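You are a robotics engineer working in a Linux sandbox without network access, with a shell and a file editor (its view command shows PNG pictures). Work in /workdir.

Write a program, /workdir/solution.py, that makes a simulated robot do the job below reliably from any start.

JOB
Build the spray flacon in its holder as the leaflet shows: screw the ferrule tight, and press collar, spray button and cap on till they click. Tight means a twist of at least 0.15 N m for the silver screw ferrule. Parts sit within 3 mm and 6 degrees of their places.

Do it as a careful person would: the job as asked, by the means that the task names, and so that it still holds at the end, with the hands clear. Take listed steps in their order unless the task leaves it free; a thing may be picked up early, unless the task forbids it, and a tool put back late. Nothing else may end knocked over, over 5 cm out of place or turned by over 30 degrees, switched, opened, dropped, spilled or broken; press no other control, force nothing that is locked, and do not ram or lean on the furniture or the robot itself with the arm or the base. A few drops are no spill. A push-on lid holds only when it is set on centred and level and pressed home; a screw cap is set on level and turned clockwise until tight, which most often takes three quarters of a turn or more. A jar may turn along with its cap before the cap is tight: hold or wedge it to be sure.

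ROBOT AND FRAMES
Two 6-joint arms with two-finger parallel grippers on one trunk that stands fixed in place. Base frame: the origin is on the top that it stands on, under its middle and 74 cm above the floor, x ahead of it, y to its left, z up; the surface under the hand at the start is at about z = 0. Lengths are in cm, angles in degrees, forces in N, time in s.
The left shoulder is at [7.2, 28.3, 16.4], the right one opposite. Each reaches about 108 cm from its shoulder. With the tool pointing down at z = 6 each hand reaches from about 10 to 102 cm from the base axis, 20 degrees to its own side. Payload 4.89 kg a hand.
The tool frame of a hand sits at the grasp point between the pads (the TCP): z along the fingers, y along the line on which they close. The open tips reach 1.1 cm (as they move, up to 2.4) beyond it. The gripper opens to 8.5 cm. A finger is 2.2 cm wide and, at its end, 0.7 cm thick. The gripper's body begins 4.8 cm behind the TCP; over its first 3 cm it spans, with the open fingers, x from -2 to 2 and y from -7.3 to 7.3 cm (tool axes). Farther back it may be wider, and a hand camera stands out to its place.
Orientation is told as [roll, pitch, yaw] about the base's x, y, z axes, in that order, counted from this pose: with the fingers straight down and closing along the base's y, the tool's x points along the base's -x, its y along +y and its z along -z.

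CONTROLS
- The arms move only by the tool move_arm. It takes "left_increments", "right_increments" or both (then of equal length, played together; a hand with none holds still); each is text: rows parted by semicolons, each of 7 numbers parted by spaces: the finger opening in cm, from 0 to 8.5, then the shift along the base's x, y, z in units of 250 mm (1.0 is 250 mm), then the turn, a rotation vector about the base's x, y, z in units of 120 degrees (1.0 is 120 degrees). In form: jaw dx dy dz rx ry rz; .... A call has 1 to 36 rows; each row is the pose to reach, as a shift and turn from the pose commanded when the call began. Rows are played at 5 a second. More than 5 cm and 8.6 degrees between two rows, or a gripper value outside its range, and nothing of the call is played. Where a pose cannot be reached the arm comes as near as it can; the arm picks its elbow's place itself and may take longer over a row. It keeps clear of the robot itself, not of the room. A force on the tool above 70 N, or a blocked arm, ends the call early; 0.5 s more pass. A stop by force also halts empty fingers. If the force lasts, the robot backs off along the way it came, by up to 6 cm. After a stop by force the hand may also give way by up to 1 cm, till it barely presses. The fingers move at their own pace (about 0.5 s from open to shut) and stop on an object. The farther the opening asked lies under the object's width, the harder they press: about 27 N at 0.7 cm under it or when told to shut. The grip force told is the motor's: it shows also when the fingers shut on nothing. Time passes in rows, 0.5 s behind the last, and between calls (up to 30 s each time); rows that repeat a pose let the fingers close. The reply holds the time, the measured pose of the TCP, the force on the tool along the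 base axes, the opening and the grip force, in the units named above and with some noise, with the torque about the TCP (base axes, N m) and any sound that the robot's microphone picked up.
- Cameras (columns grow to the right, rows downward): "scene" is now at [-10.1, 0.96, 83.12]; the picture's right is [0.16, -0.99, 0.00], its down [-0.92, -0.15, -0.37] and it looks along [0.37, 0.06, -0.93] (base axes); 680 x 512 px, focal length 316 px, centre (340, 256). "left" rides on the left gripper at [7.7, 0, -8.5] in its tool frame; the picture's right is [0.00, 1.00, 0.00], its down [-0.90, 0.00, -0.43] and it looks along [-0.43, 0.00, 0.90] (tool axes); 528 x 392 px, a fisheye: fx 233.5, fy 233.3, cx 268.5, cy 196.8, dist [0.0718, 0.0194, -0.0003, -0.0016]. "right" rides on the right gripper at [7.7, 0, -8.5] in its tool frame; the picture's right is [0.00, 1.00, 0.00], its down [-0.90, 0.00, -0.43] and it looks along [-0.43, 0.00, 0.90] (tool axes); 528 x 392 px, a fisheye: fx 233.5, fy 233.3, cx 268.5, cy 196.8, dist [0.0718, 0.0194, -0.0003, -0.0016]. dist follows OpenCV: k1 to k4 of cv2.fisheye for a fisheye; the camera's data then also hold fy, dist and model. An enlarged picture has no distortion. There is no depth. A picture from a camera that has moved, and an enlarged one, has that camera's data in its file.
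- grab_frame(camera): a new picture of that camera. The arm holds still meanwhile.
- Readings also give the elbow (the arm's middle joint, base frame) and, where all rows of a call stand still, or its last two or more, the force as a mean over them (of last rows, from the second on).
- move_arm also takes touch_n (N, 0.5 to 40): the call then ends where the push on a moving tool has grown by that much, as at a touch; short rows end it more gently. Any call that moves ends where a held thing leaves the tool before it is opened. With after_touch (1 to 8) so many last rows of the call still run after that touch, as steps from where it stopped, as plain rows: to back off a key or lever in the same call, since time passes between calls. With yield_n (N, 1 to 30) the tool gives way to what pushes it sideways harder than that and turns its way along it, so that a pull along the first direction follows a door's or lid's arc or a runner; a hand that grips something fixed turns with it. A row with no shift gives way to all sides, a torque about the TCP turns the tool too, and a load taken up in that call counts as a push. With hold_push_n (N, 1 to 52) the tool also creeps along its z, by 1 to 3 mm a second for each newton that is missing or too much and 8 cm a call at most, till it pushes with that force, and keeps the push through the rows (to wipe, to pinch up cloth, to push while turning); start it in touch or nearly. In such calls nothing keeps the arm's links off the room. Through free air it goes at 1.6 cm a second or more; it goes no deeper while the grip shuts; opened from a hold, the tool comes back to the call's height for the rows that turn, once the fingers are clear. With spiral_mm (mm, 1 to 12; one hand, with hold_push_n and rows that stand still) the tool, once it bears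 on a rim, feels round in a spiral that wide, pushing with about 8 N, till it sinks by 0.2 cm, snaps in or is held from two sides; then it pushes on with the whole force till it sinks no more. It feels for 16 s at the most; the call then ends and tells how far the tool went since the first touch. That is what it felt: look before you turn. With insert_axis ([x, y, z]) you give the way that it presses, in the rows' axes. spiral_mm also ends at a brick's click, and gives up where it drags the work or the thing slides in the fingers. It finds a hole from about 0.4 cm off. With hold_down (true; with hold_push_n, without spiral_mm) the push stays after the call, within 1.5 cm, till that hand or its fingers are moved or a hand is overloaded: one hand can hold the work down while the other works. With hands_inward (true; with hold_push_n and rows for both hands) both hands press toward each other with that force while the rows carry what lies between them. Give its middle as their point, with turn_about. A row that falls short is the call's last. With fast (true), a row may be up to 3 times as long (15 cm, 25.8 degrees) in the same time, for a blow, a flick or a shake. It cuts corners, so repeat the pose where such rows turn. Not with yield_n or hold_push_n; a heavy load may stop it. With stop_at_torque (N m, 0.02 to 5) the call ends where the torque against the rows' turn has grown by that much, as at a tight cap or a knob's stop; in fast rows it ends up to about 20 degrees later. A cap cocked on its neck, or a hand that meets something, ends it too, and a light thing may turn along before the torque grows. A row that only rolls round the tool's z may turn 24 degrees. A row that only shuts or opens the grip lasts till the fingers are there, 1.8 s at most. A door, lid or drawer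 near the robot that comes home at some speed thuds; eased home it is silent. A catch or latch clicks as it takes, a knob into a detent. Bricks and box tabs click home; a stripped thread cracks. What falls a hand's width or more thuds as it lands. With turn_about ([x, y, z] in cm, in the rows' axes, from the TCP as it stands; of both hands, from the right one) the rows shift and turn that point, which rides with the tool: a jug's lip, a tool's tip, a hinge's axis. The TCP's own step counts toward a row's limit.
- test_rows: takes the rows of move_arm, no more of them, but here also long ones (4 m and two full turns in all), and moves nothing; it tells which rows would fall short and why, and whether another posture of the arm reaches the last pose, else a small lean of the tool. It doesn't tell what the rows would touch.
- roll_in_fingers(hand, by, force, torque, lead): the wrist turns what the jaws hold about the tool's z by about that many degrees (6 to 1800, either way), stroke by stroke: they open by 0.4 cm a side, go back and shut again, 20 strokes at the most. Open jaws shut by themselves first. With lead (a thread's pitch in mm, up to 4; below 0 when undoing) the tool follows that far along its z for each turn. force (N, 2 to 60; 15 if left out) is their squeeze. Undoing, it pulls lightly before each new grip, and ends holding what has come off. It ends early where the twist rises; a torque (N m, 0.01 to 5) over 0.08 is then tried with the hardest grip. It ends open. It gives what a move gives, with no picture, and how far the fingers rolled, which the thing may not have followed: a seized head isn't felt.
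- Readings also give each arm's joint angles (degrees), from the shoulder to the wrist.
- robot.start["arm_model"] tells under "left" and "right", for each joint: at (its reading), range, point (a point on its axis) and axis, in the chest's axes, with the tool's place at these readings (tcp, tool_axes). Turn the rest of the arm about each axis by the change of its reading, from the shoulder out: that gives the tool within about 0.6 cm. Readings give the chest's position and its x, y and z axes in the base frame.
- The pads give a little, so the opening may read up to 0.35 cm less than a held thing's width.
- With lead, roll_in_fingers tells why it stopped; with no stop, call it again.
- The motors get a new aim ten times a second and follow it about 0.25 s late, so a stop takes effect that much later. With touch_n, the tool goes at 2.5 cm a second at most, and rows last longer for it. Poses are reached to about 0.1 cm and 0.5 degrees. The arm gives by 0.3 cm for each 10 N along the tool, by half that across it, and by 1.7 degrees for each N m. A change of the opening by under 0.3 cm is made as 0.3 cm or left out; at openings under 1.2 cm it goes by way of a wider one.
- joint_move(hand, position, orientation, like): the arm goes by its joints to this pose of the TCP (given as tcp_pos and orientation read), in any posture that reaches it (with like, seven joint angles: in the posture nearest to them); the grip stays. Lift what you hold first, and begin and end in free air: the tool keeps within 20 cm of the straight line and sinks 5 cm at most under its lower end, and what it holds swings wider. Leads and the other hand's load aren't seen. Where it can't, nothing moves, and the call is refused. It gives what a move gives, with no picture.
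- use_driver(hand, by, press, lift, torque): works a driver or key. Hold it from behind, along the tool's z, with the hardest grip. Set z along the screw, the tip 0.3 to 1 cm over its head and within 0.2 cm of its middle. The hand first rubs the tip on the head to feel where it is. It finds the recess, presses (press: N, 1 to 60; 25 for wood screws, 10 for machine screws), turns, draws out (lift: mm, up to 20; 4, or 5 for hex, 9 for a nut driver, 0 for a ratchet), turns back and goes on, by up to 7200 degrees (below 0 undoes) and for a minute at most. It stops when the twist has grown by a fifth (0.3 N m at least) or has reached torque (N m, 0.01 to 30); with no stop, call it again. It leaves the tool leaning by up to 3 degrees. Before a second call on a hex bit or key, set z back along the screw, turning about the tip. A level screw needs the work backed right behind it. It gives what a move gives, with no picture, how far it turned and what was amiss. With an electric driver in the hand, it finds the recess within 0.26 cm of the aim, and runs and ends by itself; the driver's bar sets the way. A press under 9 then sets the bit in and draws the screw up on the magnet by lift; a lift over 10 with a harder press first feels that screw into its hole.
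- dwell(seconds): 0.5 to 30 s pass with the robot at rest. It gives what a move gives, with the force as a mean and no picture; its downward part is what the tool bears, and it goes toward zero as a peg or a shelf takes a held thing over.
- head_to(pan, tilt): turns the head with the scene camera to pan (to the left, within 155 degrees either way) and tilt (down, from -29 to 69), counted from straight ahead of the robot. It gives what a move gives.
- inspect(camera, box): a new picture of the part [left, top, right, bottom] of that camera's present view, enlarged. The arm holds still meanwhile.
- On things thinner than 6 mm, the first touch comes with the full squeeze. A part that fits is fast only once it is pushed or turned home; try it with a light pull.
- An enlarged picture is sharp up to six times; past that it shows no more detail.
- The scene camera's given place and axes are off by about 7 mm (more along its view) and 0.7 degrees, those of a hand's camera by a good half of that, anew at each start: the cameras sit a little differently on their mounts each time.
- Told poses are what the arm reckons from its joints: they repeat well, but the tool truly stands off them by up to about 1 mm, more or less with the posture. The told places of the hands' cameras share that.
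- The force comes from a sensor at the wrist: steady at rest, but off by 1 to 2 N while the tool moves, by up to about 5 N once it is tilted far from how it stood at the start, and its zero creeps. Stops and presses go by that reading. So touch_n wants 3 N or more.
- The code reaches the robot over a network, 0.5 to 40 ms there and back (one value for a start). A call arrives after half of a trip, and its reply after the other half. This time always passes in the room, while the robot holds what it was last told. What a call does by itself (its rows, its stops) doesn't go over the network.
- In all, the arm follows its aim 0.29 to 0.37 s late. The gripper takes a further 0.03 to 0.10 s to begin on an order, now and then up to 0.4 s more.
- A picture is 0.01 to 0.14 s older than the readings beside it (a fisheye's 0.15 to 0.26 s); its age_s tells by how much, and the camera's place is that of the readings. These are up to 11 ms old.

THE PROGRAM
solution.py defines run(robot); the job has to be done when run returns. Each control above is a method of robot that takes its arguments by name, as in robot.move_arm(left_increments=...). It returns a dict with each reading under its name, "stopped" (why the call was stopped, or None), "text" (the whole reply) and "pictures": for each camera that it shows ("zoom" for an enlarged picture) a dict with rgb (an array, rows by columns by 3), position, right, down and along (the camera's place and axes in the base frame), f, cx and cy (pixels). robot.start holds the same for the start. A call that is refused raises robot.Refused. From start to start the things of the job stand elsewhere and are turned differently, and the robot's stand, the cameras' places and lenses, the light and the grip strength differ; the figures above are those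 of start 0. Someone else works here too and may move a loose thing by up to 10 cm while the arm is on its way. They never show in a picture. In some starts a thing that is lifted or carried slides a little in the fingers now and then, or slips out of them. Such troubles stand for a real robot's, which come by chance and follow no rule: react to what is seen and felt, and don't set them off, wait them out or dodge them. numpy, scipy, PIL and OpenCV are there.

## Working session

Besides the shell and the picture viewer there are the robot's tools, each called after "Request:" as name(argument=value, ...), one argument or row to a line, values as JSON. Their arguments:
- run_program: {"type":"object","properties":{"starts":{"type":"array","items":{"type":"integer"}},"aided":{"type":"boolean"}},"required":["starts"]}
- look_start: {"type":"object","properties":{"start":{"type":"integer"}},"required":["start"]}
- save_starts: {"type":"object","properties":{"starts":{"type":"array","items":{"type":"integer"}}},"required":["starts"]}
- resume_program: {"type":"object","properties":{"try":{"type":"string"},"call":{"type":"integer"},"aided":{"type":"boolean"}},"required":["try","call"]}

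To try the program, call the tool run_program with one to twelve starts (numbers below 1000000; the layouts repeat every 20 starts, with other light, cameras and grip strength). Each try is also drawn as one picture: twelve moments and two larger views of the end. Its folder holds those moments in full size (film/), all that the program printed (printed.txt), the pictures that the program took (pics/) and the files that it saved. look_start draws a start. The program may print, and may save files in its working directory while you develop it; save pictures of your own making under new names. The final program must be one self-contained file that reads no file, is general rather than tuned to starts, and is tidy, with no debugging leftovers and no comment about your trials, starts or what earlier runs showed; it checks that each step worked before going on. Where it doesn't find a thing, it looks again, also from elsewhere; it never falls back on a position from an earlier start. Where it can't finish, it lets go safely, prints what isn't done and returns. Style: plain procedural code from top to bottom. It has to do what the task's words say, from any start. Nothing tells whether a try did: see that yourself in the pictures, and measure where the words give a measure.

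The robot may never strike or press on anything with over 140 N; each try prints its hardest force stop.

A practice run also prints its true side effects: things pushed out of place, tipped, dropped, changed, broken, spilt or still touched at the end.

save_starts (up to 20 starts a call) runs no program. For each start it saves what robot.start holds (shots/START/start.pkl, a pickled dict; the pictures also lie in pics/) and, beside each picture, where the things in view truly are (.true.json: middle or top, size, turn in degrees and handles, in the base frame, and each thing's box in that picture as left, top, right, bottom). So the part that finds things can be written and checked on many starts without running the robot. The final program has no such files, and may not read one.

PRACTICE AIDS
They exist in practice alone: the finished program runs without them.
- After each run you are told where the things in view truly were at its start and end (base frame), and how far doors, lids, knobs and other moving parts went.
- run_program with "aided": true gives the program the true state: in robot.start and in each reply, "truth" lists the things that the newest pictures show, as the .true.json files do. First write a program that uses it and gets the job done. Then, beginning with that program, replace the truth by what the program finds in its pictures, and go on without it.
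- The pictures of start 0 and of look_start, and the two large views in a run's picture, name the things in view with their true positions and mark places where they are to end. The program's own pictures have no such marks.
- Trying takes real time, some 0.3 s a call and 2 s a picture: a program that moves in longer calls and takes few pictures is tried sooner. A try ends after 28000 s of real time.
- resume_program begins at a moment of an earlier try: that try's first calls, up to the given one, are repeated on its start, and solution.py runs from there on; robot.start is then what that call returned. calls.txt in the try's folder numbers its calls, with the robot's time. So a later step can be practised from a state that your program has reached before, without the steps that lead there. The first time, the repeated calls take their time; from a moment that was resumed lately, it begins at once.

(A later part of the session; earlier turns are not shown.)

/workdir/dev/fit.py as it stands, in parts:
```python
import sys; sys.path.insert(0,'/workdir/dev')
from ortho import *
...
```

```bash
cd /workdir && cat dev/mech.py && cat dev/e7.py && ls shots/0 shots/0/pics && cat shots/0/pics/000_scene.true.json | head -80; cat mont.py
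```

```text
H=np.array([33.07,6.34]); h='right'
def tip(w): return 2.4-(5.715-np.sqrt(5.715**2-(w/2-.6)**2))
def fly(h,p,R,z=20):
    q=(S.get('cmd'+h) or pose(h))[0]
    go(h,[q[0],q[1],max(z,q[2])],quiet=True); go(h,[p[0],p[1],max(z,p[2])],R,quiet=True); go(h,p,R,quiet=True)
def watch(z=9,rad=5):
    zoom('left',[H[0],H[1],z],rad)
def watch_in(): fly('left',[29,23,18],down(-75,-30),z=25)
def watch_out(): fly('left',[30,45,28],down(0),z=28)
def pick(p,yaw,w,ztip,rad,zc,up=3):
    z=ztip+tip(w)
    S['jaw'+h]=min(8.5,w+2)
    fly(h,[p[0],p[1],z+4],down(yaw)); go(h,[p[0],p[1],z],touch_n=6)
    go(h,S['cmd'+h][0],jaw=max(0,w-.8),hold=4)
    go(h,[p[0],p[1],z+up],step=1.5)
    zoom(h,[p[0],p[1],zc+up],rad)
    return z
def put(yaw,z,above,w,rad,zc,zw=9):
    fly(h,[H[0],H[1],z+above],down(yaw),z=max(20,z+above))
    zoom(h,[H[0],H[1],zc],rad); watch(zw)
    go(h,[H[0],H[1],z-1.0],step=.3,touch_n=6)
    r=note(S['robot'].dwell(seconds=.5)); print('   rest',r[h+'_tcp_pos'],r[h+'_wrist_force'])
    watch(zw)
def release(w,zc,rad,zw=9):
    p=pose(h)[0]
    go(h,p,jaw=min(8.5,w+1.5),hold=3); go(h,p+[0,0,6])
    zoom(h,[H[0],H[1],zc],rad); watch(zw)
    print([(t['name'],t['centre'],t['yaw'],t['tilt'],t['foot_top_z']) for t in S['r'].get('truth',[]) if abs(t['centre'][0]-33)<2 and abs(t['centre'][1]-6.4)<2])
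def both(pl,pr):
    n=int(np.ceil(max(np.linalg.norm(np.array(p)-pose(h)[0]) for h,p in(('left',pl),('right',pr)))/4.8))
    kw={h+'_increments':'; '.join(' '.join('%.5f'%v for v in [8.5,*((np.array(p)-pose(h)[0])*min(k,n)/n/25),0,0,0]) for k in range(1,n+3)) for h,p in(('left',pl),('right',pr))}
    r=note(S['robot'].move_arm(**kw)); print(r['left_tcp_pos'],r['right_tcp_pos'],extra(r))
def run(robot):
    S['robot']=robot; note(robot.start)
    both([*pose('left')[0][:2],36],[*pose('right')[0][:2],36])
    for x in (28,46):
        both([x,18,36],[x,-18,36])
        for h in ('left','right'):
            p=robot.grab_frame(camera=h)['pictures'][h]
            robot.inspect(camera=h,box=[int(p['cx']-125),0,int(p['cx']+125),250])
shots/0:
pics
start.pkl

shots/0/pics:
000_left.json
000_left.png
000_left.true.json
000_right.json
000_right.png
000_right.true.json
000_scene.json
000_scene.png
000_scene.true.json
{"time_s": 0.0, "things": [{"name": "leather sleeve", "centre": [25.2, 13.1, 1.8], "size": [5.5, 3.9, 3.6], "yaw": -178.0, "tilt": 0, "foot_top_z": [0.0, 3.6], "box": [309, 235, 327, 259]}, {"name": "square flacon", "centre": [35.7, -6.0, 4.5], "size": [4.8, 3.2, 9.0], "yaw": -8.0, "tilt": 0, "foot_top_z": [0.0, 9.0], "box": [382, 208, 399, 234]}, {"name": "gold shoulder plate", "centre": [41.0, 0.1, 0.6], "size": [5.5, 3.9, 1.2], "yaw": 173.0, "tilt": 0, "foot_top_z": [0.0, 1.2], "box": [362, 199, 379, 218]}, {"name": "blue neck insert", "centre": [27.6, 18.5, 0.8], "size": [1.8, 1.8, 1.5], "yaw": 151.0, "tilt": 0, "foot_top_z": [0.0, 1.5], "box": [298, 234, 305, 241]}, {"name": "dip tube pump", "centre": [42.0, 20.5, 5.8], "size": [1.8, 1.8, 10.3], "yaw": -90.0, "tilt": 0, "foot_top_z": [0.6, 10.9], "box": [299, 176, 306, 184]}, {"name": "silver screw ferrule", "centre":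 [23.6, -8.2, 1.3], "size": [2.4, 2.4, 2.6], "yaw": -94.0, "tilt": 0, "foot_top_z": [0.0, 2.6], "box": [387, 259, 397, 270]}, {"name": "gold collar", "centre": [23.8, 0.2, 1.6], "size": [3.6, 3.6, 3.1], "yaw": -23.0, "tilt": 0, "foot_top_z": [0.0, 3.1], "box": [355, 252, 368, 267]}, {"name": "black spray button", "centre": [15.5, 6.0, 0.7], "size": [1.4, 1.4, 1.4], "yaw": -8.0, "tilt": 0, "foot_top_z": [0.0, 1.4]}, {"name": "walnut cap", "centre": [37.0, -20.8, 1.9], "size": [3.9, 3.9, 5.2], "yaw": 65.0, "tilt": 90, "foot_top_z": [0.0, 3.9], "box": [429, 218, 451, 238]}, {"name": "flacon leaflet", "centre": [56.2, 7.8, 13.3], "size": [42.0, 19.3, 26.5], "yaw": -90.0, "tilt": 0, "foot_top_z": [0.0, 26.5], "box": [279, 72, 443, 199]}, {"name": "red hose coupling", "centre": [37.9, 48.5, 0.8], "size": [1.5, 1.5, 5.2], "yaw": -90.0, "tilt": 90, "foot_top_z": [0.0, 1.5], "box": [210, 187, 218, 202]}]}import sys
from PIL import Image, ImageDraw
out=sys.argv[1]; nc=int(sys.argv[2]); sc=float(sys.argv[3]); fs=sys.argv[4:]
ims=[Image.open(f).convert('RGB') for f in fs]
ims=[i.resize((int(i.width*sc),int(i.height*sc)),Image.LANCZOS) for i in ims]
w=max(i.width for i in ims);h=max(i.height for i in ims)
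W=Image.new('RGB',(w*nc,h*((len(ims)+nc-1)//nc)))
for k,i in enumerate(ims):
    W.paste(i,((k%nc)*w,(k//nc)*h))
    p=fs[k].split('/')
    ImageDraw.Draw(W).text(((k%nc)*w+3,(k//nc)*h+3),(p[-3]+' ' if len(p)>2 else '')+p[-1][:-4],fill=(255,255,0),stroke_width=1,stroke_fill=(0,0,0))
W.save(out)
```

```bash
cd /workdir && ls pics | head -80; ls runs; ls runs/013_start21/pics; python mont.py pics/m.png 3 1 runs/013_start21/pics/{004,006,010,012}_zoom.png runs/013_start21/pics/003_left.png runs/013_start21/pics/005_right.png
```

```text
a.png
aleft.png
aright.png
b.png
m0.png
m1.png
002_start0
003_start0
004_start0
005_start0
006_start0
007_start0
008_start0
009_start0
010_start0
011_start0
012_start0
013_start21
013_start22
013_start23
013_start25
013_start28
013_start29
013_start31
013_start33
013_start35
013_start38
000_left.json
000_left.png
000_right.json
000_right.png
000_scene.json
000_scene.png
003_left.json
003_left.png
004_zoom.json
004_zoom.png
005_right.json
005_right.png
006_zoom.json
006_zoom.png
009_left.json
009_left.png
010_zoom.json
010_zoom.png
011_right.json
011_right.png
012_zoom.json
012_zoom.png
```

View /workdir/pics/m.png

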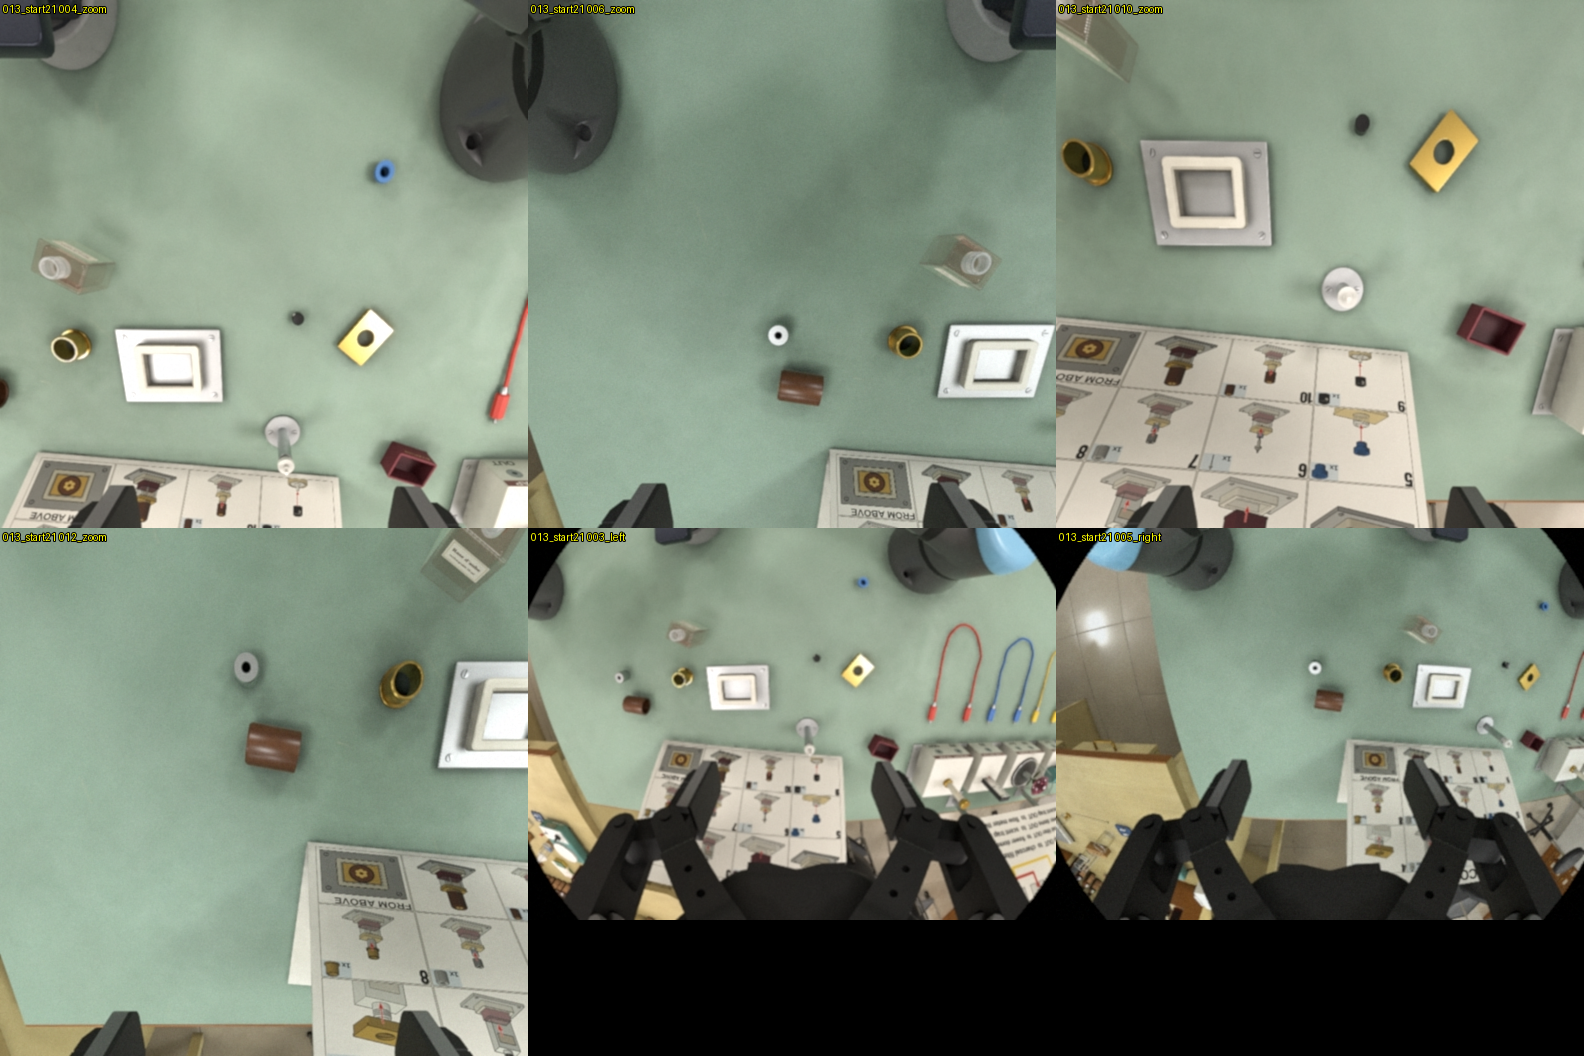

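View /workdir/start0/pics/000_scene.png

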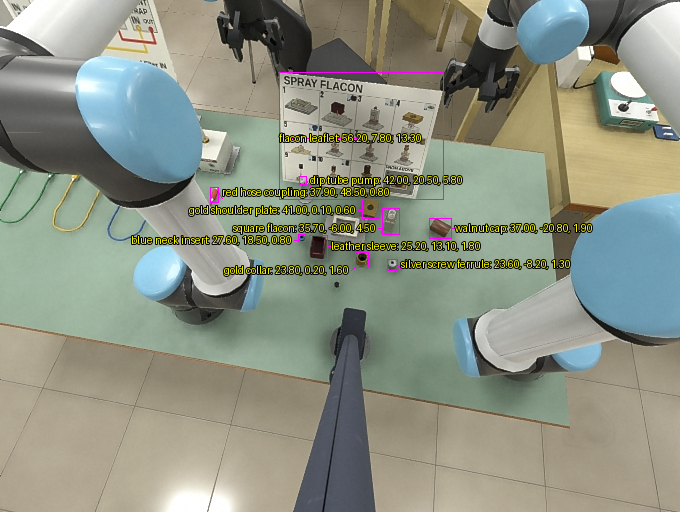

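```bash
cd /workdir && cat > dev/truth.py <<'E'
import json,glob,numpy as np
SH={'leather sleeve':'sleeve','square flacon':'flacon','gold shoulder plate':'plate','blue neck insert':'insert','dip tube pump':'pump','silver screw ferrule':'ferrule','gold collar':'collar','black spray button':'button','walnut cap':'cap','flacon leaflet':'leaflet'}
def truth(s):
    T={}
    for f in sorted(glob.glob(f'/workdir/shots/{s%20}/pics/*.true.json')):
        for t in json.load(open(f))['things']:
            T[SH.get(t['name'],t['name'])]=t
    return T
if __name__=='__main__':
    for s in range(20):
        T=truth(s)
        print(s,' '.join('%s(%.0f,%.0f%s)'%(k[:4],*T[k]['centre'][:2],(',%d'%T[k]['yaw'] if k in('cap','leaflet') else '')) if k in T else k[:4]+'?' for k in SH.values()))
E
python dev/truth.py; python - <<'E'
import pickle
s=pickle.load(open('/workdir/shots/0/start.pkl','rb'))
print(s.keys()); print(s['arm_model']); print(s['text'][-1500:])
print({k:(v if k!='rgb' else v.shape) for k,v in s['pictures']['left'].items()})
E
```

```text
0 slee(25,13) flac(36,-6) plat(41,0) inse(28,18) pump(42,20) ferr(24,-8) coll(24,0) butt(16,6) cap(37,-21,65) leaf(56,8,-90)
1 slee(46,38) flac(22,-1) plat(29,30) inse(13,30) pump(42,20) ferr(29,-20) coll(30,-5) butt(27,22) cap(36,-17,81) leaf(57,7,-95)
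2 slee(22,23) flac(28,11) plat(19,7) inse(27,-19) pump(37,10) ferr(32,-19) coll(9,-1) butt(18,-29) cap(29,-41,44) leaf(50,-14,-85)
3 slee(47,22) flac(24,23) plat(4,10) inse(38,13) pump(37,20) ferr(15,-6) coll(15,-13) butt(31,-24) cap(16,7,-53) leaf(54,-7,-88)
4 slee(20,9) flac(23,-12) plat(40,-9) inse(29,-24) pump(37,10) ferr(12,-25) coll(15,-2) butt(32,8) cap(36,-23,-80) leaf(55,-14,-92)
5 slee(10,22) flac(30,-2) plat(21,-14) inse(16,-6) pump(32,16) ferr(31,12) coll(10,-18) butt(12,10) cap(17,-31,54) leaf(49,-5,-93)
6 slee(40,14) flac(21,4) plat(36,27) inse(25,18) pump(47,10) ferr(30,-2) coll(23,-23) butt(15,-5) cap(21,-4,126) leaf(60,2,-89)
7 slee(47,32) flac(36,26) plat(30,-9) inse(22,6) pump(47,16) ferr(43,-11) coll(18,-2) butt(48,-19) cap(28,7,-92) leaf(62,-2,-88)
8 slee(11,26) flac(38,30) plat(34,41) inse(22,19) pump(47,26) ferr(30,-6) coll(56,-7) butt(49,6) cap(28,17,-146) leaf(64,22,-90)
9 slee(33,-8) flac(43,21) plat(11,-1) inse(21,4) pump(32,6) ferr(6,-9) coll(4,-21) butt(33,-18) cap(18,-23,-72) leaf(49,-8,-92)
10 slee(41,13) flac(24,-7) plat(29,12) inse(49,28) pump(47,16) ferr(49,-3) coll(18,-15) butt(29,-23) cap(20,3,-89) leaf(64,-4,-85)
11 slee(27,-6) flac(50,27) plat(29,18) inse(32,-13) pump(47,16) ferr(15,16) coll(25,10) butt(32,12) cap(30,-23,100) leaf(54,-10,-101)
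12 slee(27,19) flac(41,-1) plat(35,32) inse(15,19) pump(47,26) ferr(30,9) coll(18,-15) butt(46,10) cap(50,-3,140) leaf(65,10,-90)
13 slee(26,-21) flac(23,12) plat(10,-2) inse(29,17) pump(42,6) ferr(32,-31) coll(26,2) butt(25,-34) cap(26,-41,-63) leaf(58,-0,-91)
14 slee(31,33) flac(39,21) plat(30,19) inse(19,-2) pump(47,20) ferr(27,4) coll(46,2) butt(34,-9) cap(46,-10,58) leaf(64,13,-86)
15 slee(24,-15) flac(38,7) plat(50,19) inse(44,17) pump(47,6) ferr(30,-31) coll(51,-24) butt(17,-15) cap(42,-35,-55) leaf(65,-18,-91)
16 slee(26,17) flac(20,8) plat(45,7) inse(43,-1) pump(47,0) ferr(47,-28) coll(41,-25) butt(49,-15) cap(22,-20,66) leaf(65,-12,-90)
17 slee(24,-21) flac(20,28) plat(9,-5) inse(16,8) pump(37,10) ferr(38,1) coll(32,-24) butt(43,-19) cap(39,-11,-108) leaf(56,-4,-90)
18 slee(33,18) flac(26,24) plat(18,-0) inse(56,16) pump(47,16) ferr(30,-1) coll(42,-10) butt(28,8) cap(16,-17,-108) leaf(59,-10,-84)
19 slee(22,30) flac(27,15) plat(17,-2) inse(17,8) pump(37,20) ferr(14,16) coll(26,-7) butt(33,18) cap(11,-19,-171) leaf(54,7,-90)
dict_keys(['stopped', 'text', 't', 'left_tcp_pos', 'left_orientation', 'left_wrist_force', 'left_torque', 'left_grip_width', 'left_grip_force', 'left_joint angles', 'left_elbow', 'right_tcp_pos', 'right_orientation', 'right_wrist_force', 'right_torque', 'right_grip_width', 'right_grip_force', 'right_joint angles', 'right_elbow', 'chest position', 'chest axes', 'head pan, tilt', 'pictures', 'arm_model'])
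{'left': {'at': [-4.9, 6.55, 0.0, 89.22, 95.8, 89.91, -4.88], 'range': [[-170.0, 170.0], [-95.0, 112.0], [0.0, 0.0], [2.0, 164.0], [-66.0, 273.0], [-170.0, 170.0], [-175.0, 175.0]], 'point': [[6.0, 42.0, 0.0], [7.18, 28.25, 0.0], [7.18, 28.25, 0.0], [10.89, 41.72, 42.23], [49.75, 45.04, 38.29], [50.83, 32.39, 38.29], [60.8, 33.23, 28.29]], 'axis': [[0.0, 0.0, -1.0], [-0.0853, 0.9964, 0.0], [0.0, 0.0, 0.0], [-0.0853, 0.9964, 0.0], [0.0853, -0.9964, 0.0], [0.9964, 0.0853, 0.0006], [-0.0007, 0.0016, 1.0]], 'slides': [False, False, False, False, False, False, False], 'tcp': [60.81, 33.2, 14.09], 'tool_axes': [[-1.0, -0.0003, -0.0007], [-0.0003, 1.0, -0.0016], [0.0007, -0.0016, -1.0]]}, 'right': {'at': [12.27, 2.82, 0.0, 92.56, 95.35, 89.98, 12.32], 'range': [[-170.0, 170.0], [-95.0, 112.0], [0.0, 0.0], [2.0, 164.0], [-66.0, 273.0], [-170.0, 170.0], [-175.0, 175.0]], 'point': [[6.0, -42.0, 0.0], [3.07, -28.52, 0.0], [3.07, -28.52, 0.0], [7.9, -40.87, 42.45], [46.03, -32.58, 38.77], [43.33, -20.17, 38.77], [53.1, -18.04, 28.77]], 'axis': [[0.0, 0.0, 1.0], [-0.2125, 0.9772, 0.0], [0.0, 0.0, 0.0], [-0.2125, 0.9772, 0.0], [0.2125, -0.9772, 0.0], [-0.9772, -0.2125, 0.0006], [-0.0006, 0.0003, -1.0]], 'slides': [False, False, False, False, False, False, False], 'tcp': [53.09, -18.04, 14.56], 'tool_axes': [[-1.0, 0.0009, 0.0006], [0.0009, 1.0, 0.0003], [-0.0006, 0.0003, -1.0]]}}
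t: 0.0
left_tcp_pos: [60.83, 33.2, 30.47]
left_orientation: [-0.1, 0.0, 0.0]
left_wrist_force: [0.0, 0.0, 0.0]
left_torque: [0.0, 0.0, 0.0]
left_grip_width: 8.52
left_grip_force: 0.1
left_joint angles: [-4.9, 6.5, 0.0, 89.2, 95.8, 89.9, -4.9]
left_elbow: [10.9, 41.71, 58.61]
right_tcp_pos: [53.08, -18.05, 30.95]
right_orientation: [0.0, 0.0, -0.1]
right_wrist_force: [0.0, 0.0, 0.0]
right_torque: [0.0, 0.0, 0.0]
right_grip_width: 8.52
right_grip_force: 0.1
right_joint angles: [12.3, 2.8, 0.0, 92.6, 95.4, 90.0, 12.3]
right_elbow: [7.91, -40.91, 58.91]
chest position: [0.01, 0.0, 16.39]
chest axes: [[1.0, -0.0002, 0.0], [0.0002, 1.0, 0.0], [0.0, 0.0, 1.0]]
head pan, tilt: [9.2, 68.1]
{'position': array([53.11, 33.26, 38.93]), 'right': array([-6.0e-04,  1.0e+00, -1.3e-03]), 'down': array([0.9024, 0.0011, 0.4309]), 'along': array([ 0.4309, -0.001 , -0.9024]), 'f': 233.5, 'cx': 268.5, 'cy': 196.8, 'fy': 233.3, 'dist': array([ 0.0718,  0.0194, -0.0003, -0.0016]), 'model': 'fisheye', 'age_s': 0.193, 'rgb': (392, 528, 3)}
```

```bash
cd /workdir && python - <<'E'
import sys; sys.path.insert(0,'dev')
from truth import *
import cv2
ims=[]
for s in range(20):
    T=truth(s); im=np.full((300,380,3),255,np.uint8); k=3.8
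    P=lambda x,y:(int(190-y*k),int(280-x*k))
    for n,t in T.items():
        c=t['centre']; sz=t['size']; a=np.radians(t['yaw'])
        if n=='cap': sz=[5.2,3.9]
        u=np.array([np.cos(a),np.sin(a)]); v=np.array([-u[1],u[0]])
        pts=[P(*(np.array(c[:2])+i*u*sz[0]/2+j*v*sz[1]/2)) for i,j in((1,1),(1,-1),(-1,-1),(-1,1))]
        cv2.polylines(im,[np.array(pts)],True,(0,0,0) if n in SH.values() else (0,0,255))
        if n in SH.values(): cv2.putText(im,n[:3],(P(*c[:2])[0]+6,P(*c[:2])[1]),0,.35,(255,0,0))
        if n=='cap': cv2.line(im,P(*c[:2]),P(*(np.array(c[:2])+5*u)),(0,150,0))
    if 'pump' in T:
        h=np.array(T['pump']['centre'][:2])+[-9,-14]; cv2.rectangle(im,P(*(h+[4.5,6.1])),P(*(h-[4.5,6.1])),(0,150,0))
    for c,r in(((0,0),5),((6,42),9),((6,-42),9)): cv2.circle(im,P(*c),int(r*k),(120,120,120))
    cv2.putText(im,str(s),(5,15),0,.5,(0,0,0)); cv2.rectangle(im,(0,0),(379,299),(0,0,0)); ims.append(im)
cv2.imwrite('pics/lay.png',np.vstack([np.hstack(ims[i:i+5]) for i in range(0,20,5)]))
E
```

```text
Traceback (most recent call last):
  File "<stdin>", line 9, in <module>
KeyError: 'size'
```

View /workdir/pics/lay.png

```text
The path /workdir/pics/lay.png does not exist. Please provide a valid path.
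```

```bash
cd /workdir && cat > dev/lay.py <<'E'
import sys; sys.path.insert(0,'dev')
from truth import *
import cv2
ims=[]
for s in range(20):
    T=truth(s); im=np.full((300,380,3),255,np.uint8); k=3.8
    P=lambda x,y:(int(190-y*k),int(280-x*k))
    for n,t in T.items():
        if 'size' not in t: continue
        c=t['centre']; sz=t['size']; a=np.radians(t['yaw'])
        if n=='cap': sz=[5.2,3.9]
        u=np.array([np.cos(a),np.sin(a)]); v=np.array([-u[1],u[0]])
        pts=[P(*(np.array(c[:2])+i*u*sz[0]/2+j*v*sz[1]/2)) for i,j in((1,1),(1,-1),(-1,-1),(-1,1))]
        cv2.polylines(im,[np.array(pts)],True,(0,0,0) if n in SH.values() else (0,0,255))
        if n in SH.values(): cv2.putText(im,n[:3],(P(*c[:2])[0]+6,P(*c[:2])[1]),0,.35,(255,0,0))
        if n=='cap': cv2.line(im,P(*c[:2]),P(*(np.array(c[:2])+5*u)),(0,150,0))
    if 'pump' in T:
        h=np.array(T['pump']['centre'][:2])+[-9,-14]; cv2.rectangle(im,P(*(h+[4.5,6.1])),P(*(h-[4.5,6.1])),(0,150,0))
    for c,r in(((0,0),5),((6,42),9),((6,-42),9)): cv2.circle(im,P(*c),int(r*k),(120,120,120))
    cv2.putText(im,str(s),(5,15),0,.5,(0,0,0)); cv2.rectangle(im,(0,0),(379,299),(0,0,0)); ims.append(im)
cv2.imwrite('pics/lay.png',np.vstack([np.hstack(ims[i:i+5]) for i in range(0,20,5)]))
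E
python dev/lay.py
```

```text
(no output)
```

View /workdir/pics/lay.png

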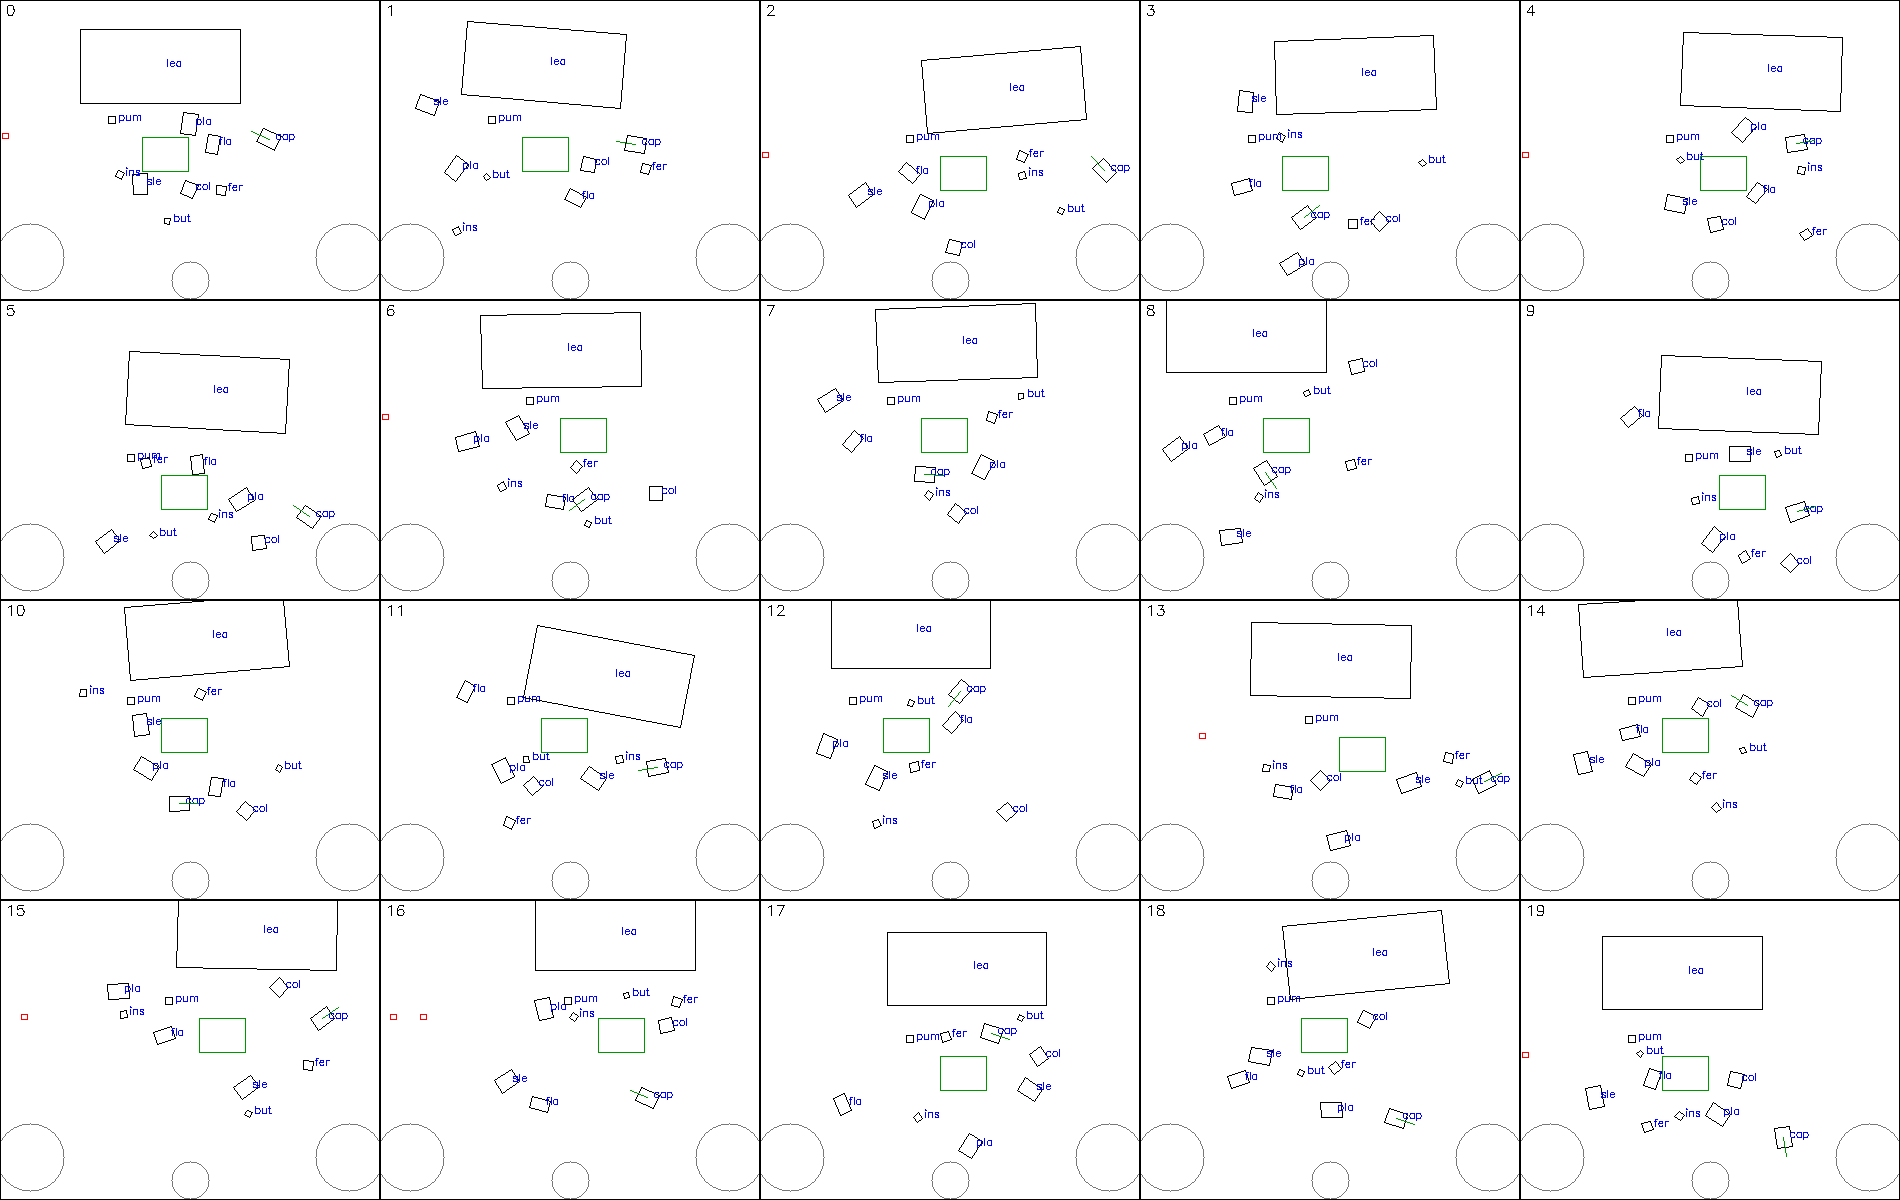

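```bash
cd /workdir && python - <<'E'
import pickle,cv2,numpy as np
L=pickle.load(open('runs/006_start0/log.pkl','rb'))
ims=[cv2.resize(l[3]['rgb'],(440,440),interpolation=cv2.INTER_AREA) for l in L[7:15]+L[22:26]]
cv2.imwrite('pics/m.png',np.vstack([np.hstack(ims[i:i+4]) for i in range(0,12,4)])[...,::-1])
for l in L[7:15]+L[22:26]: print(l[0],l[1][0],l[4],l[3]['f'],l[3]['rgb'].shape)
print({k:v for k,v in L[7][3].items() if k!='rgb'})
E
```

```text
right [25.19 13.15  9.03] [207, 138, 329, 260] 972.9 (528, 528, 3)
right [27.6  18.49  7.06] [237, 174, 300, 236] 1933.2 (528, 528, 3)
right [23.83  0.21  7.02] [224, 165, 313, 253] 1352.3 (528, 528, 3)
right [23.59 -8.23  7.04] [233, 171, 305, 244] 1662.3 (528, 528, 3)
right [15.5   6.    5.99] [239, 180, 298, 240] 1969.7 (528, 528, 3)
right [41.02  0.11 12.98] [221, 127, 316, 221] 1254.7 (528, 528, 3)
right [35.74 -5.99 14.06] [204, 128, 332, 257] 916.5 (528, 528, 3)
right [ 36.95 -20.79   9.03] [208, 139, 329, 260] 981.2 (528, 528, 3)
left [42.   20.52 15.02] [229, 177, 305, 252] 1586.6 (528, 528, 3)
left [41.99 20.52 15.01] [194, 116, 341, 263] 791.4 (528, 528, 3)
left [33.09 20.52 15.01] [235, 171, 300, 237] 1844.4 (528, 528, 3)
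left [33.09 20.52 15.01] [201, 103, 334, 237] 869.2 (528, 528, 3)
{'position': array([17.59, 13.09, 17.49]), 'right': array([4.0e-04, 1.0e+00, 1.2e-03]), 'down': array([ 9.026e-01, -9.000e-04,  4.303e-01]), 'along': array([ 4.303e-01,  9.000e-04, -9.026e-01]), 'f': 972.9, 'cx': 266.1, 'cy': 254.0, 'age_s': 0.17}
```

View /workdir/pics/m.png

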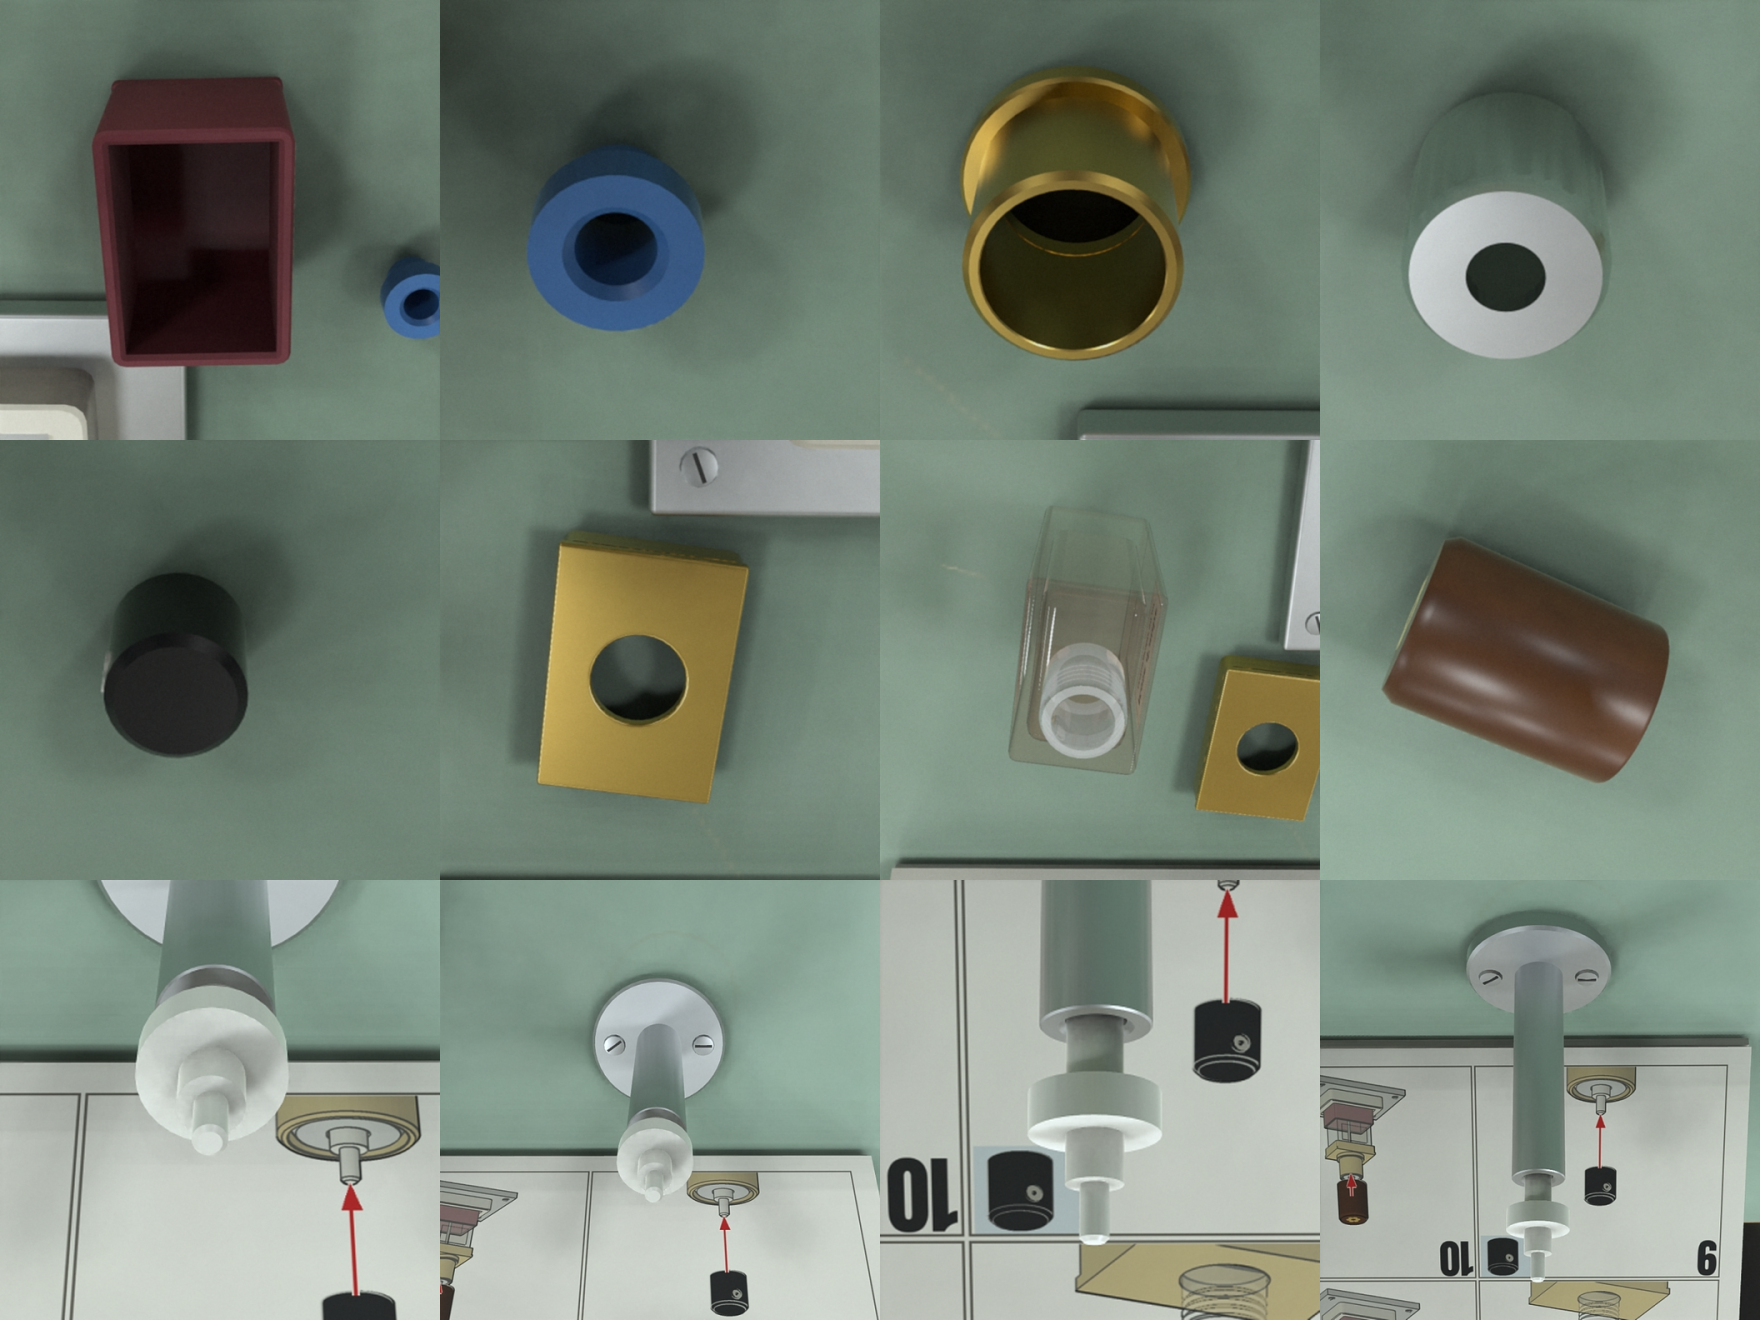

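```bash
mkdir -p /workdir/src && cd /workdir && cat > src/a_head.py <<'E'
"""Builds the spray flacon in its holder. Lengths are in cm, angles in degrees, forces in N."""
import cv2
import numpy as np
from scipy.ndimage import distance_transform_edt, map_coordinates
from scipy.optimize import least_squares
from scipy.spatial.transform import Rotation

# Every thing is a stack of prisms: (bottom, top, half length, half width, corner radius, solid).
SHAPES = {
    'holder': [(0, .8, 6.13, 4.54, .1, 1), (.8, 2.35, 3.8, 3., .8, 1), (.8, 2.35, 2.83, 2.03, .1, 0)],
    'stand': [(0, .35, 2.4, 2.4, 2.4, 1), (.35, 7.75, .8, .8, .8, 1)],
    'sleeve': [(0, 3.55, 2.75, 1.95, .3, 1), (.4, 3.55, 2.43, 1.63, .05, 0)],
    'flacon': [(0, 7.25, 2.4, 1.6, .3, 1), (7.25, 9, .88, .88, .88, 1), (7.25, 9, .68, .68, .68, 0)],
    'plate': [(0, 1.2, 2.73, 1.93, .05, 1), (0, 1.2, 1.05, 1.05, 1.05, 0)],
    'insert': [(0, .9, .65, .65, .65, 1), (.9, 1.5, .91, .91, .91, 1), (0, 1.4, .425, .425, .425, 0)],
    'pump': [(0, 5.5, .15, .15, .15, 1), (5.5, 8.1, .4, .4, .4, 1), (8.1, 8.7, .9, .9, .9, 1),
             (8.7, 9.4, .4, .4, .4, 1), (9.4, 10.3, .2, .2, .2, 1)],
    'ferrule': [(0, 2.45, 1.2, 1.2, 1.2, 1), (2.45, 2.6, 1.09, 1.09, 1.09, 1), (0, 2.6, .45, .45, .45, 0)],
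    'collar': [(0, .35, 1.8, 1.8, 1.8, 1), (.35, 3.02, 1.47, 1.47, 1.47, 1), (0, 3.1, 1.25, 1.25, 1.25, 0)],
    'button': [(0, 1.32, .69, .69, .69, 1)],
    'cap': [(0, 5., 1.95, 1.95, 1.95, 1), (5., 5.2, 1.75, 1.75, 1.75, 1), (0, 4.6, 1.5, 1.5, 1.5, 0)],
}
E
cat > src/b_geom.py <<'E'


# ---------------------------------------------------------------- geometry

def turn(axis, angle):
    return Rotation.from_euler(axis, angle, degrees=True).as_matrix()


def spin(vector):
    return Rotation.from_rotvec(vector, degrees=True).as_matrix()


def wrap(angle, period=360):
    return (angle + period / 2) % period - period / 2


def length(name):
    return max(prism[1] for prism in SHAPES[name])


def radius(name):
    return max(np.hypot(a - c, b - c) + c for _, _, a, b, c, _ in SHAPES[name])


def is_round(name):
    return SHAPES[name][0][2] == SHAPES[name][0][3]


def outline(a, b, corner, step):
    """Points and outward normals round a rectangle with rounded corners."""
    points, normals = [], []
    for k, (sx, sy) in enumerate(((1, 1), (-1, 1), (-1, -1), (1, -1))):
        hub = np.array([sx * (a - corner), sy * (b - corner)])
        n = max(1, round(corner * 1.57 / step), 5 * (a == corner))
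        for angle in np.radians(90 * (k + (np.arange(n) + .5) / n)):
            normals.append(np.array([np.cos(angle), np.sin(angle)]))
            points.append(hub + corner * normals[-1])
        out = np.round([-np.sin(k * np.pi / 2), np.cos(k * np.pi / 2)])
        side = 2 * abs(hub[k % 2])
        n = round(side / step)
        for s in (np.arange(n) + .5) / max(n, 1) * side:
            normals.append(out)
            points.append(hub + corner * out + s * np.array([-out[1], out[0]]))
    return np.array(points), np.array(normals)


def inside(thing, points):
    """Which of the points lie in the material of a thing (name, middle, rotation)."""
    name, middle, rotation = thing
    x, y, z = np.moveaxis((points - middle) @ rotation, -1, 0)
    x, y, z = abs(x), abs(y), z + length(name) / 2
    filled = np.zeros(z.shape, bool)
    for low, high, a, b, corner, solid in SHAPES[name]:
        slack = -.03 if solid else .03
        dx, dy = x - a + corner, y - b + corner
        within = np.hypot(np.maximum(dx, 0), np.maximum(dy, 0)) < corner + slack
        if solid:
            filled |= within & (z > low - slack) & (z < high + slack)
        else:
            filled &= ~(within & (z > low - slack) & (z < high + .3))
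    return filled


OUTLINES = {}


def edges(thing, eye, others=()):
    """Points and tangents of the edges of a thing that can be seen from the eye."""
    name, middle, rotation = thing
    step = radius(name) / 9
    eye_local = (eye - middle) @ rotation
    rows = []
    for prism in SHAPES[name]:
        low, high, a, b, corner, solid = prism
        if (name, prism) not in OUTLINES:
            OUTLINES[name, prism] = outline(a, b, corner, step)
        xy, out = OUTLINES[name, prism]
        for z in (low, high):
            rows.append(np.c_[xy, np.full(len(xy), z), -out[:, 1], out[:, 0], np.zeros(len(xy))])
        facing = ((eye_local[:2] - xy) * out).sum(1)
        for i in np.flatnonzero(facing * np.roll(facing, 1) < 0) if solid else ():
            limb = xy[i] + (xy[i - 1] - xy[i]) * facing[i] / (facing[i] - facing[i - 1])
            if a != b:
                limb = xy[i] if abs(out[i]).min() > .01 else xy[i - 1]
            rows += [[[*limb, z, 0, 0, 1]] for z in np.arange(low + step / 2, high, 1.5 * step)]
    rows = np.vstack(rows)
    points = (rows[:, :3] - [0, 0, length(name) / 2]) @ rotation.T + middle
    sight = eye - points
    sight /= np.linalg.norm(sight, axis=1)[:, None]
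    rays = points[:, None] + sight[:, None] * np.geomspace(.08, 9, 30)[:, None]
    seen = ~np.any([inside(t, rays).any(1) for t in (thing, *others)], axis=0)
    return points[seen], rows[seen, 3:] @ rotation.T
E
cat > dev/lib.py <<'E'
import sys,glob,json,pickle,time
sys.path.insert(0,'/workdir/dev')
from truth import truth
for f in sorted(glob.glob('/workdir/src/*.py')): exec(compile(open(f).read(),f,'exec'))
np.set_printoptions(suppress=True,linewidth=200,precision=3)
def load(f):
    d=json.load(open(f[:-4]+'.json')); d={k:(np.array(v) if isinstance(v,list) else v) for k,v in d.items()}
    d['rgb']=cv2.imread(f)[...,::-1].copy(); return d
def overlay(view,things,sc=2,im=None,col=(255,0,0),others=()):
    if im is None: im=cv2.resize(view['rgb'],None,fx=sc,fy=sc,interpolation=cv2.INTER_CUBIC)
    for t in things:
        for u in project(view,edges(t,view['eye'],others)[0]): 
            if abs(u).max()<5000: cv2.circle(im,(int((u[0]+.5)*sc*16-8),int((u[1]+.5)*sc*16-8)),14,col,-1,cv2.LINE_AA,4)
    return im
def save(f,ims,nc):
    h=max(i.shape[0] for i in ims);w=max(i.shape[1] for i in ims)
    W=np.zeros((h*((len(ims)+nc-1)//nc),w*nc,3),np.uint8)
    for k,i in enumerate(ims):
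        if i.ndim==2: i=np.dstack([i]*3)
        W[k//nc*h:k//nc*h+i.shape[0],k%nc*w:k%nc*w+i.shape[1]]=i
    cv2.imwrite(f,W[...,::-1])
def true_thing(n,t):
    R=turn('z',t['yaw'])
    if n=='cap' and t['tilt']>45: R=R@turn('y',-90)
    z={'cap':1.95,'pump':5.75}.get(n,length(n)/2)
    return (n,np.array([*t['centre'][:2],z]),R)
E
cat runs/013_start21/pics/004_zoom.json; grep -n "" runs/013_start21/printed.txt | tail -5; ls runs/013_start21
```

```text
{"position": [20.31, 18.01, 44.38], "right": [-0.0006, 1.0, 0.003], "down": [0.9024, -0.0006, 0.4308], "along": [0.4308, 0.0031, -0.9024], "f": 368.2, "cx": 265.0, "cy": 426.0, "age_s": 0.164}1:[54.77, 46.44, 36.02] [56.03, -2.96, 36.02] []
2:[27.99, 17.99, 35.95] [27.99, -18.02, 35.99] []
3:[46.04, 18.0, 36.01] [46.05, -18.01, 35.95] []
calls.txt
film
film.png
pics
printed.txt
solution.py
```

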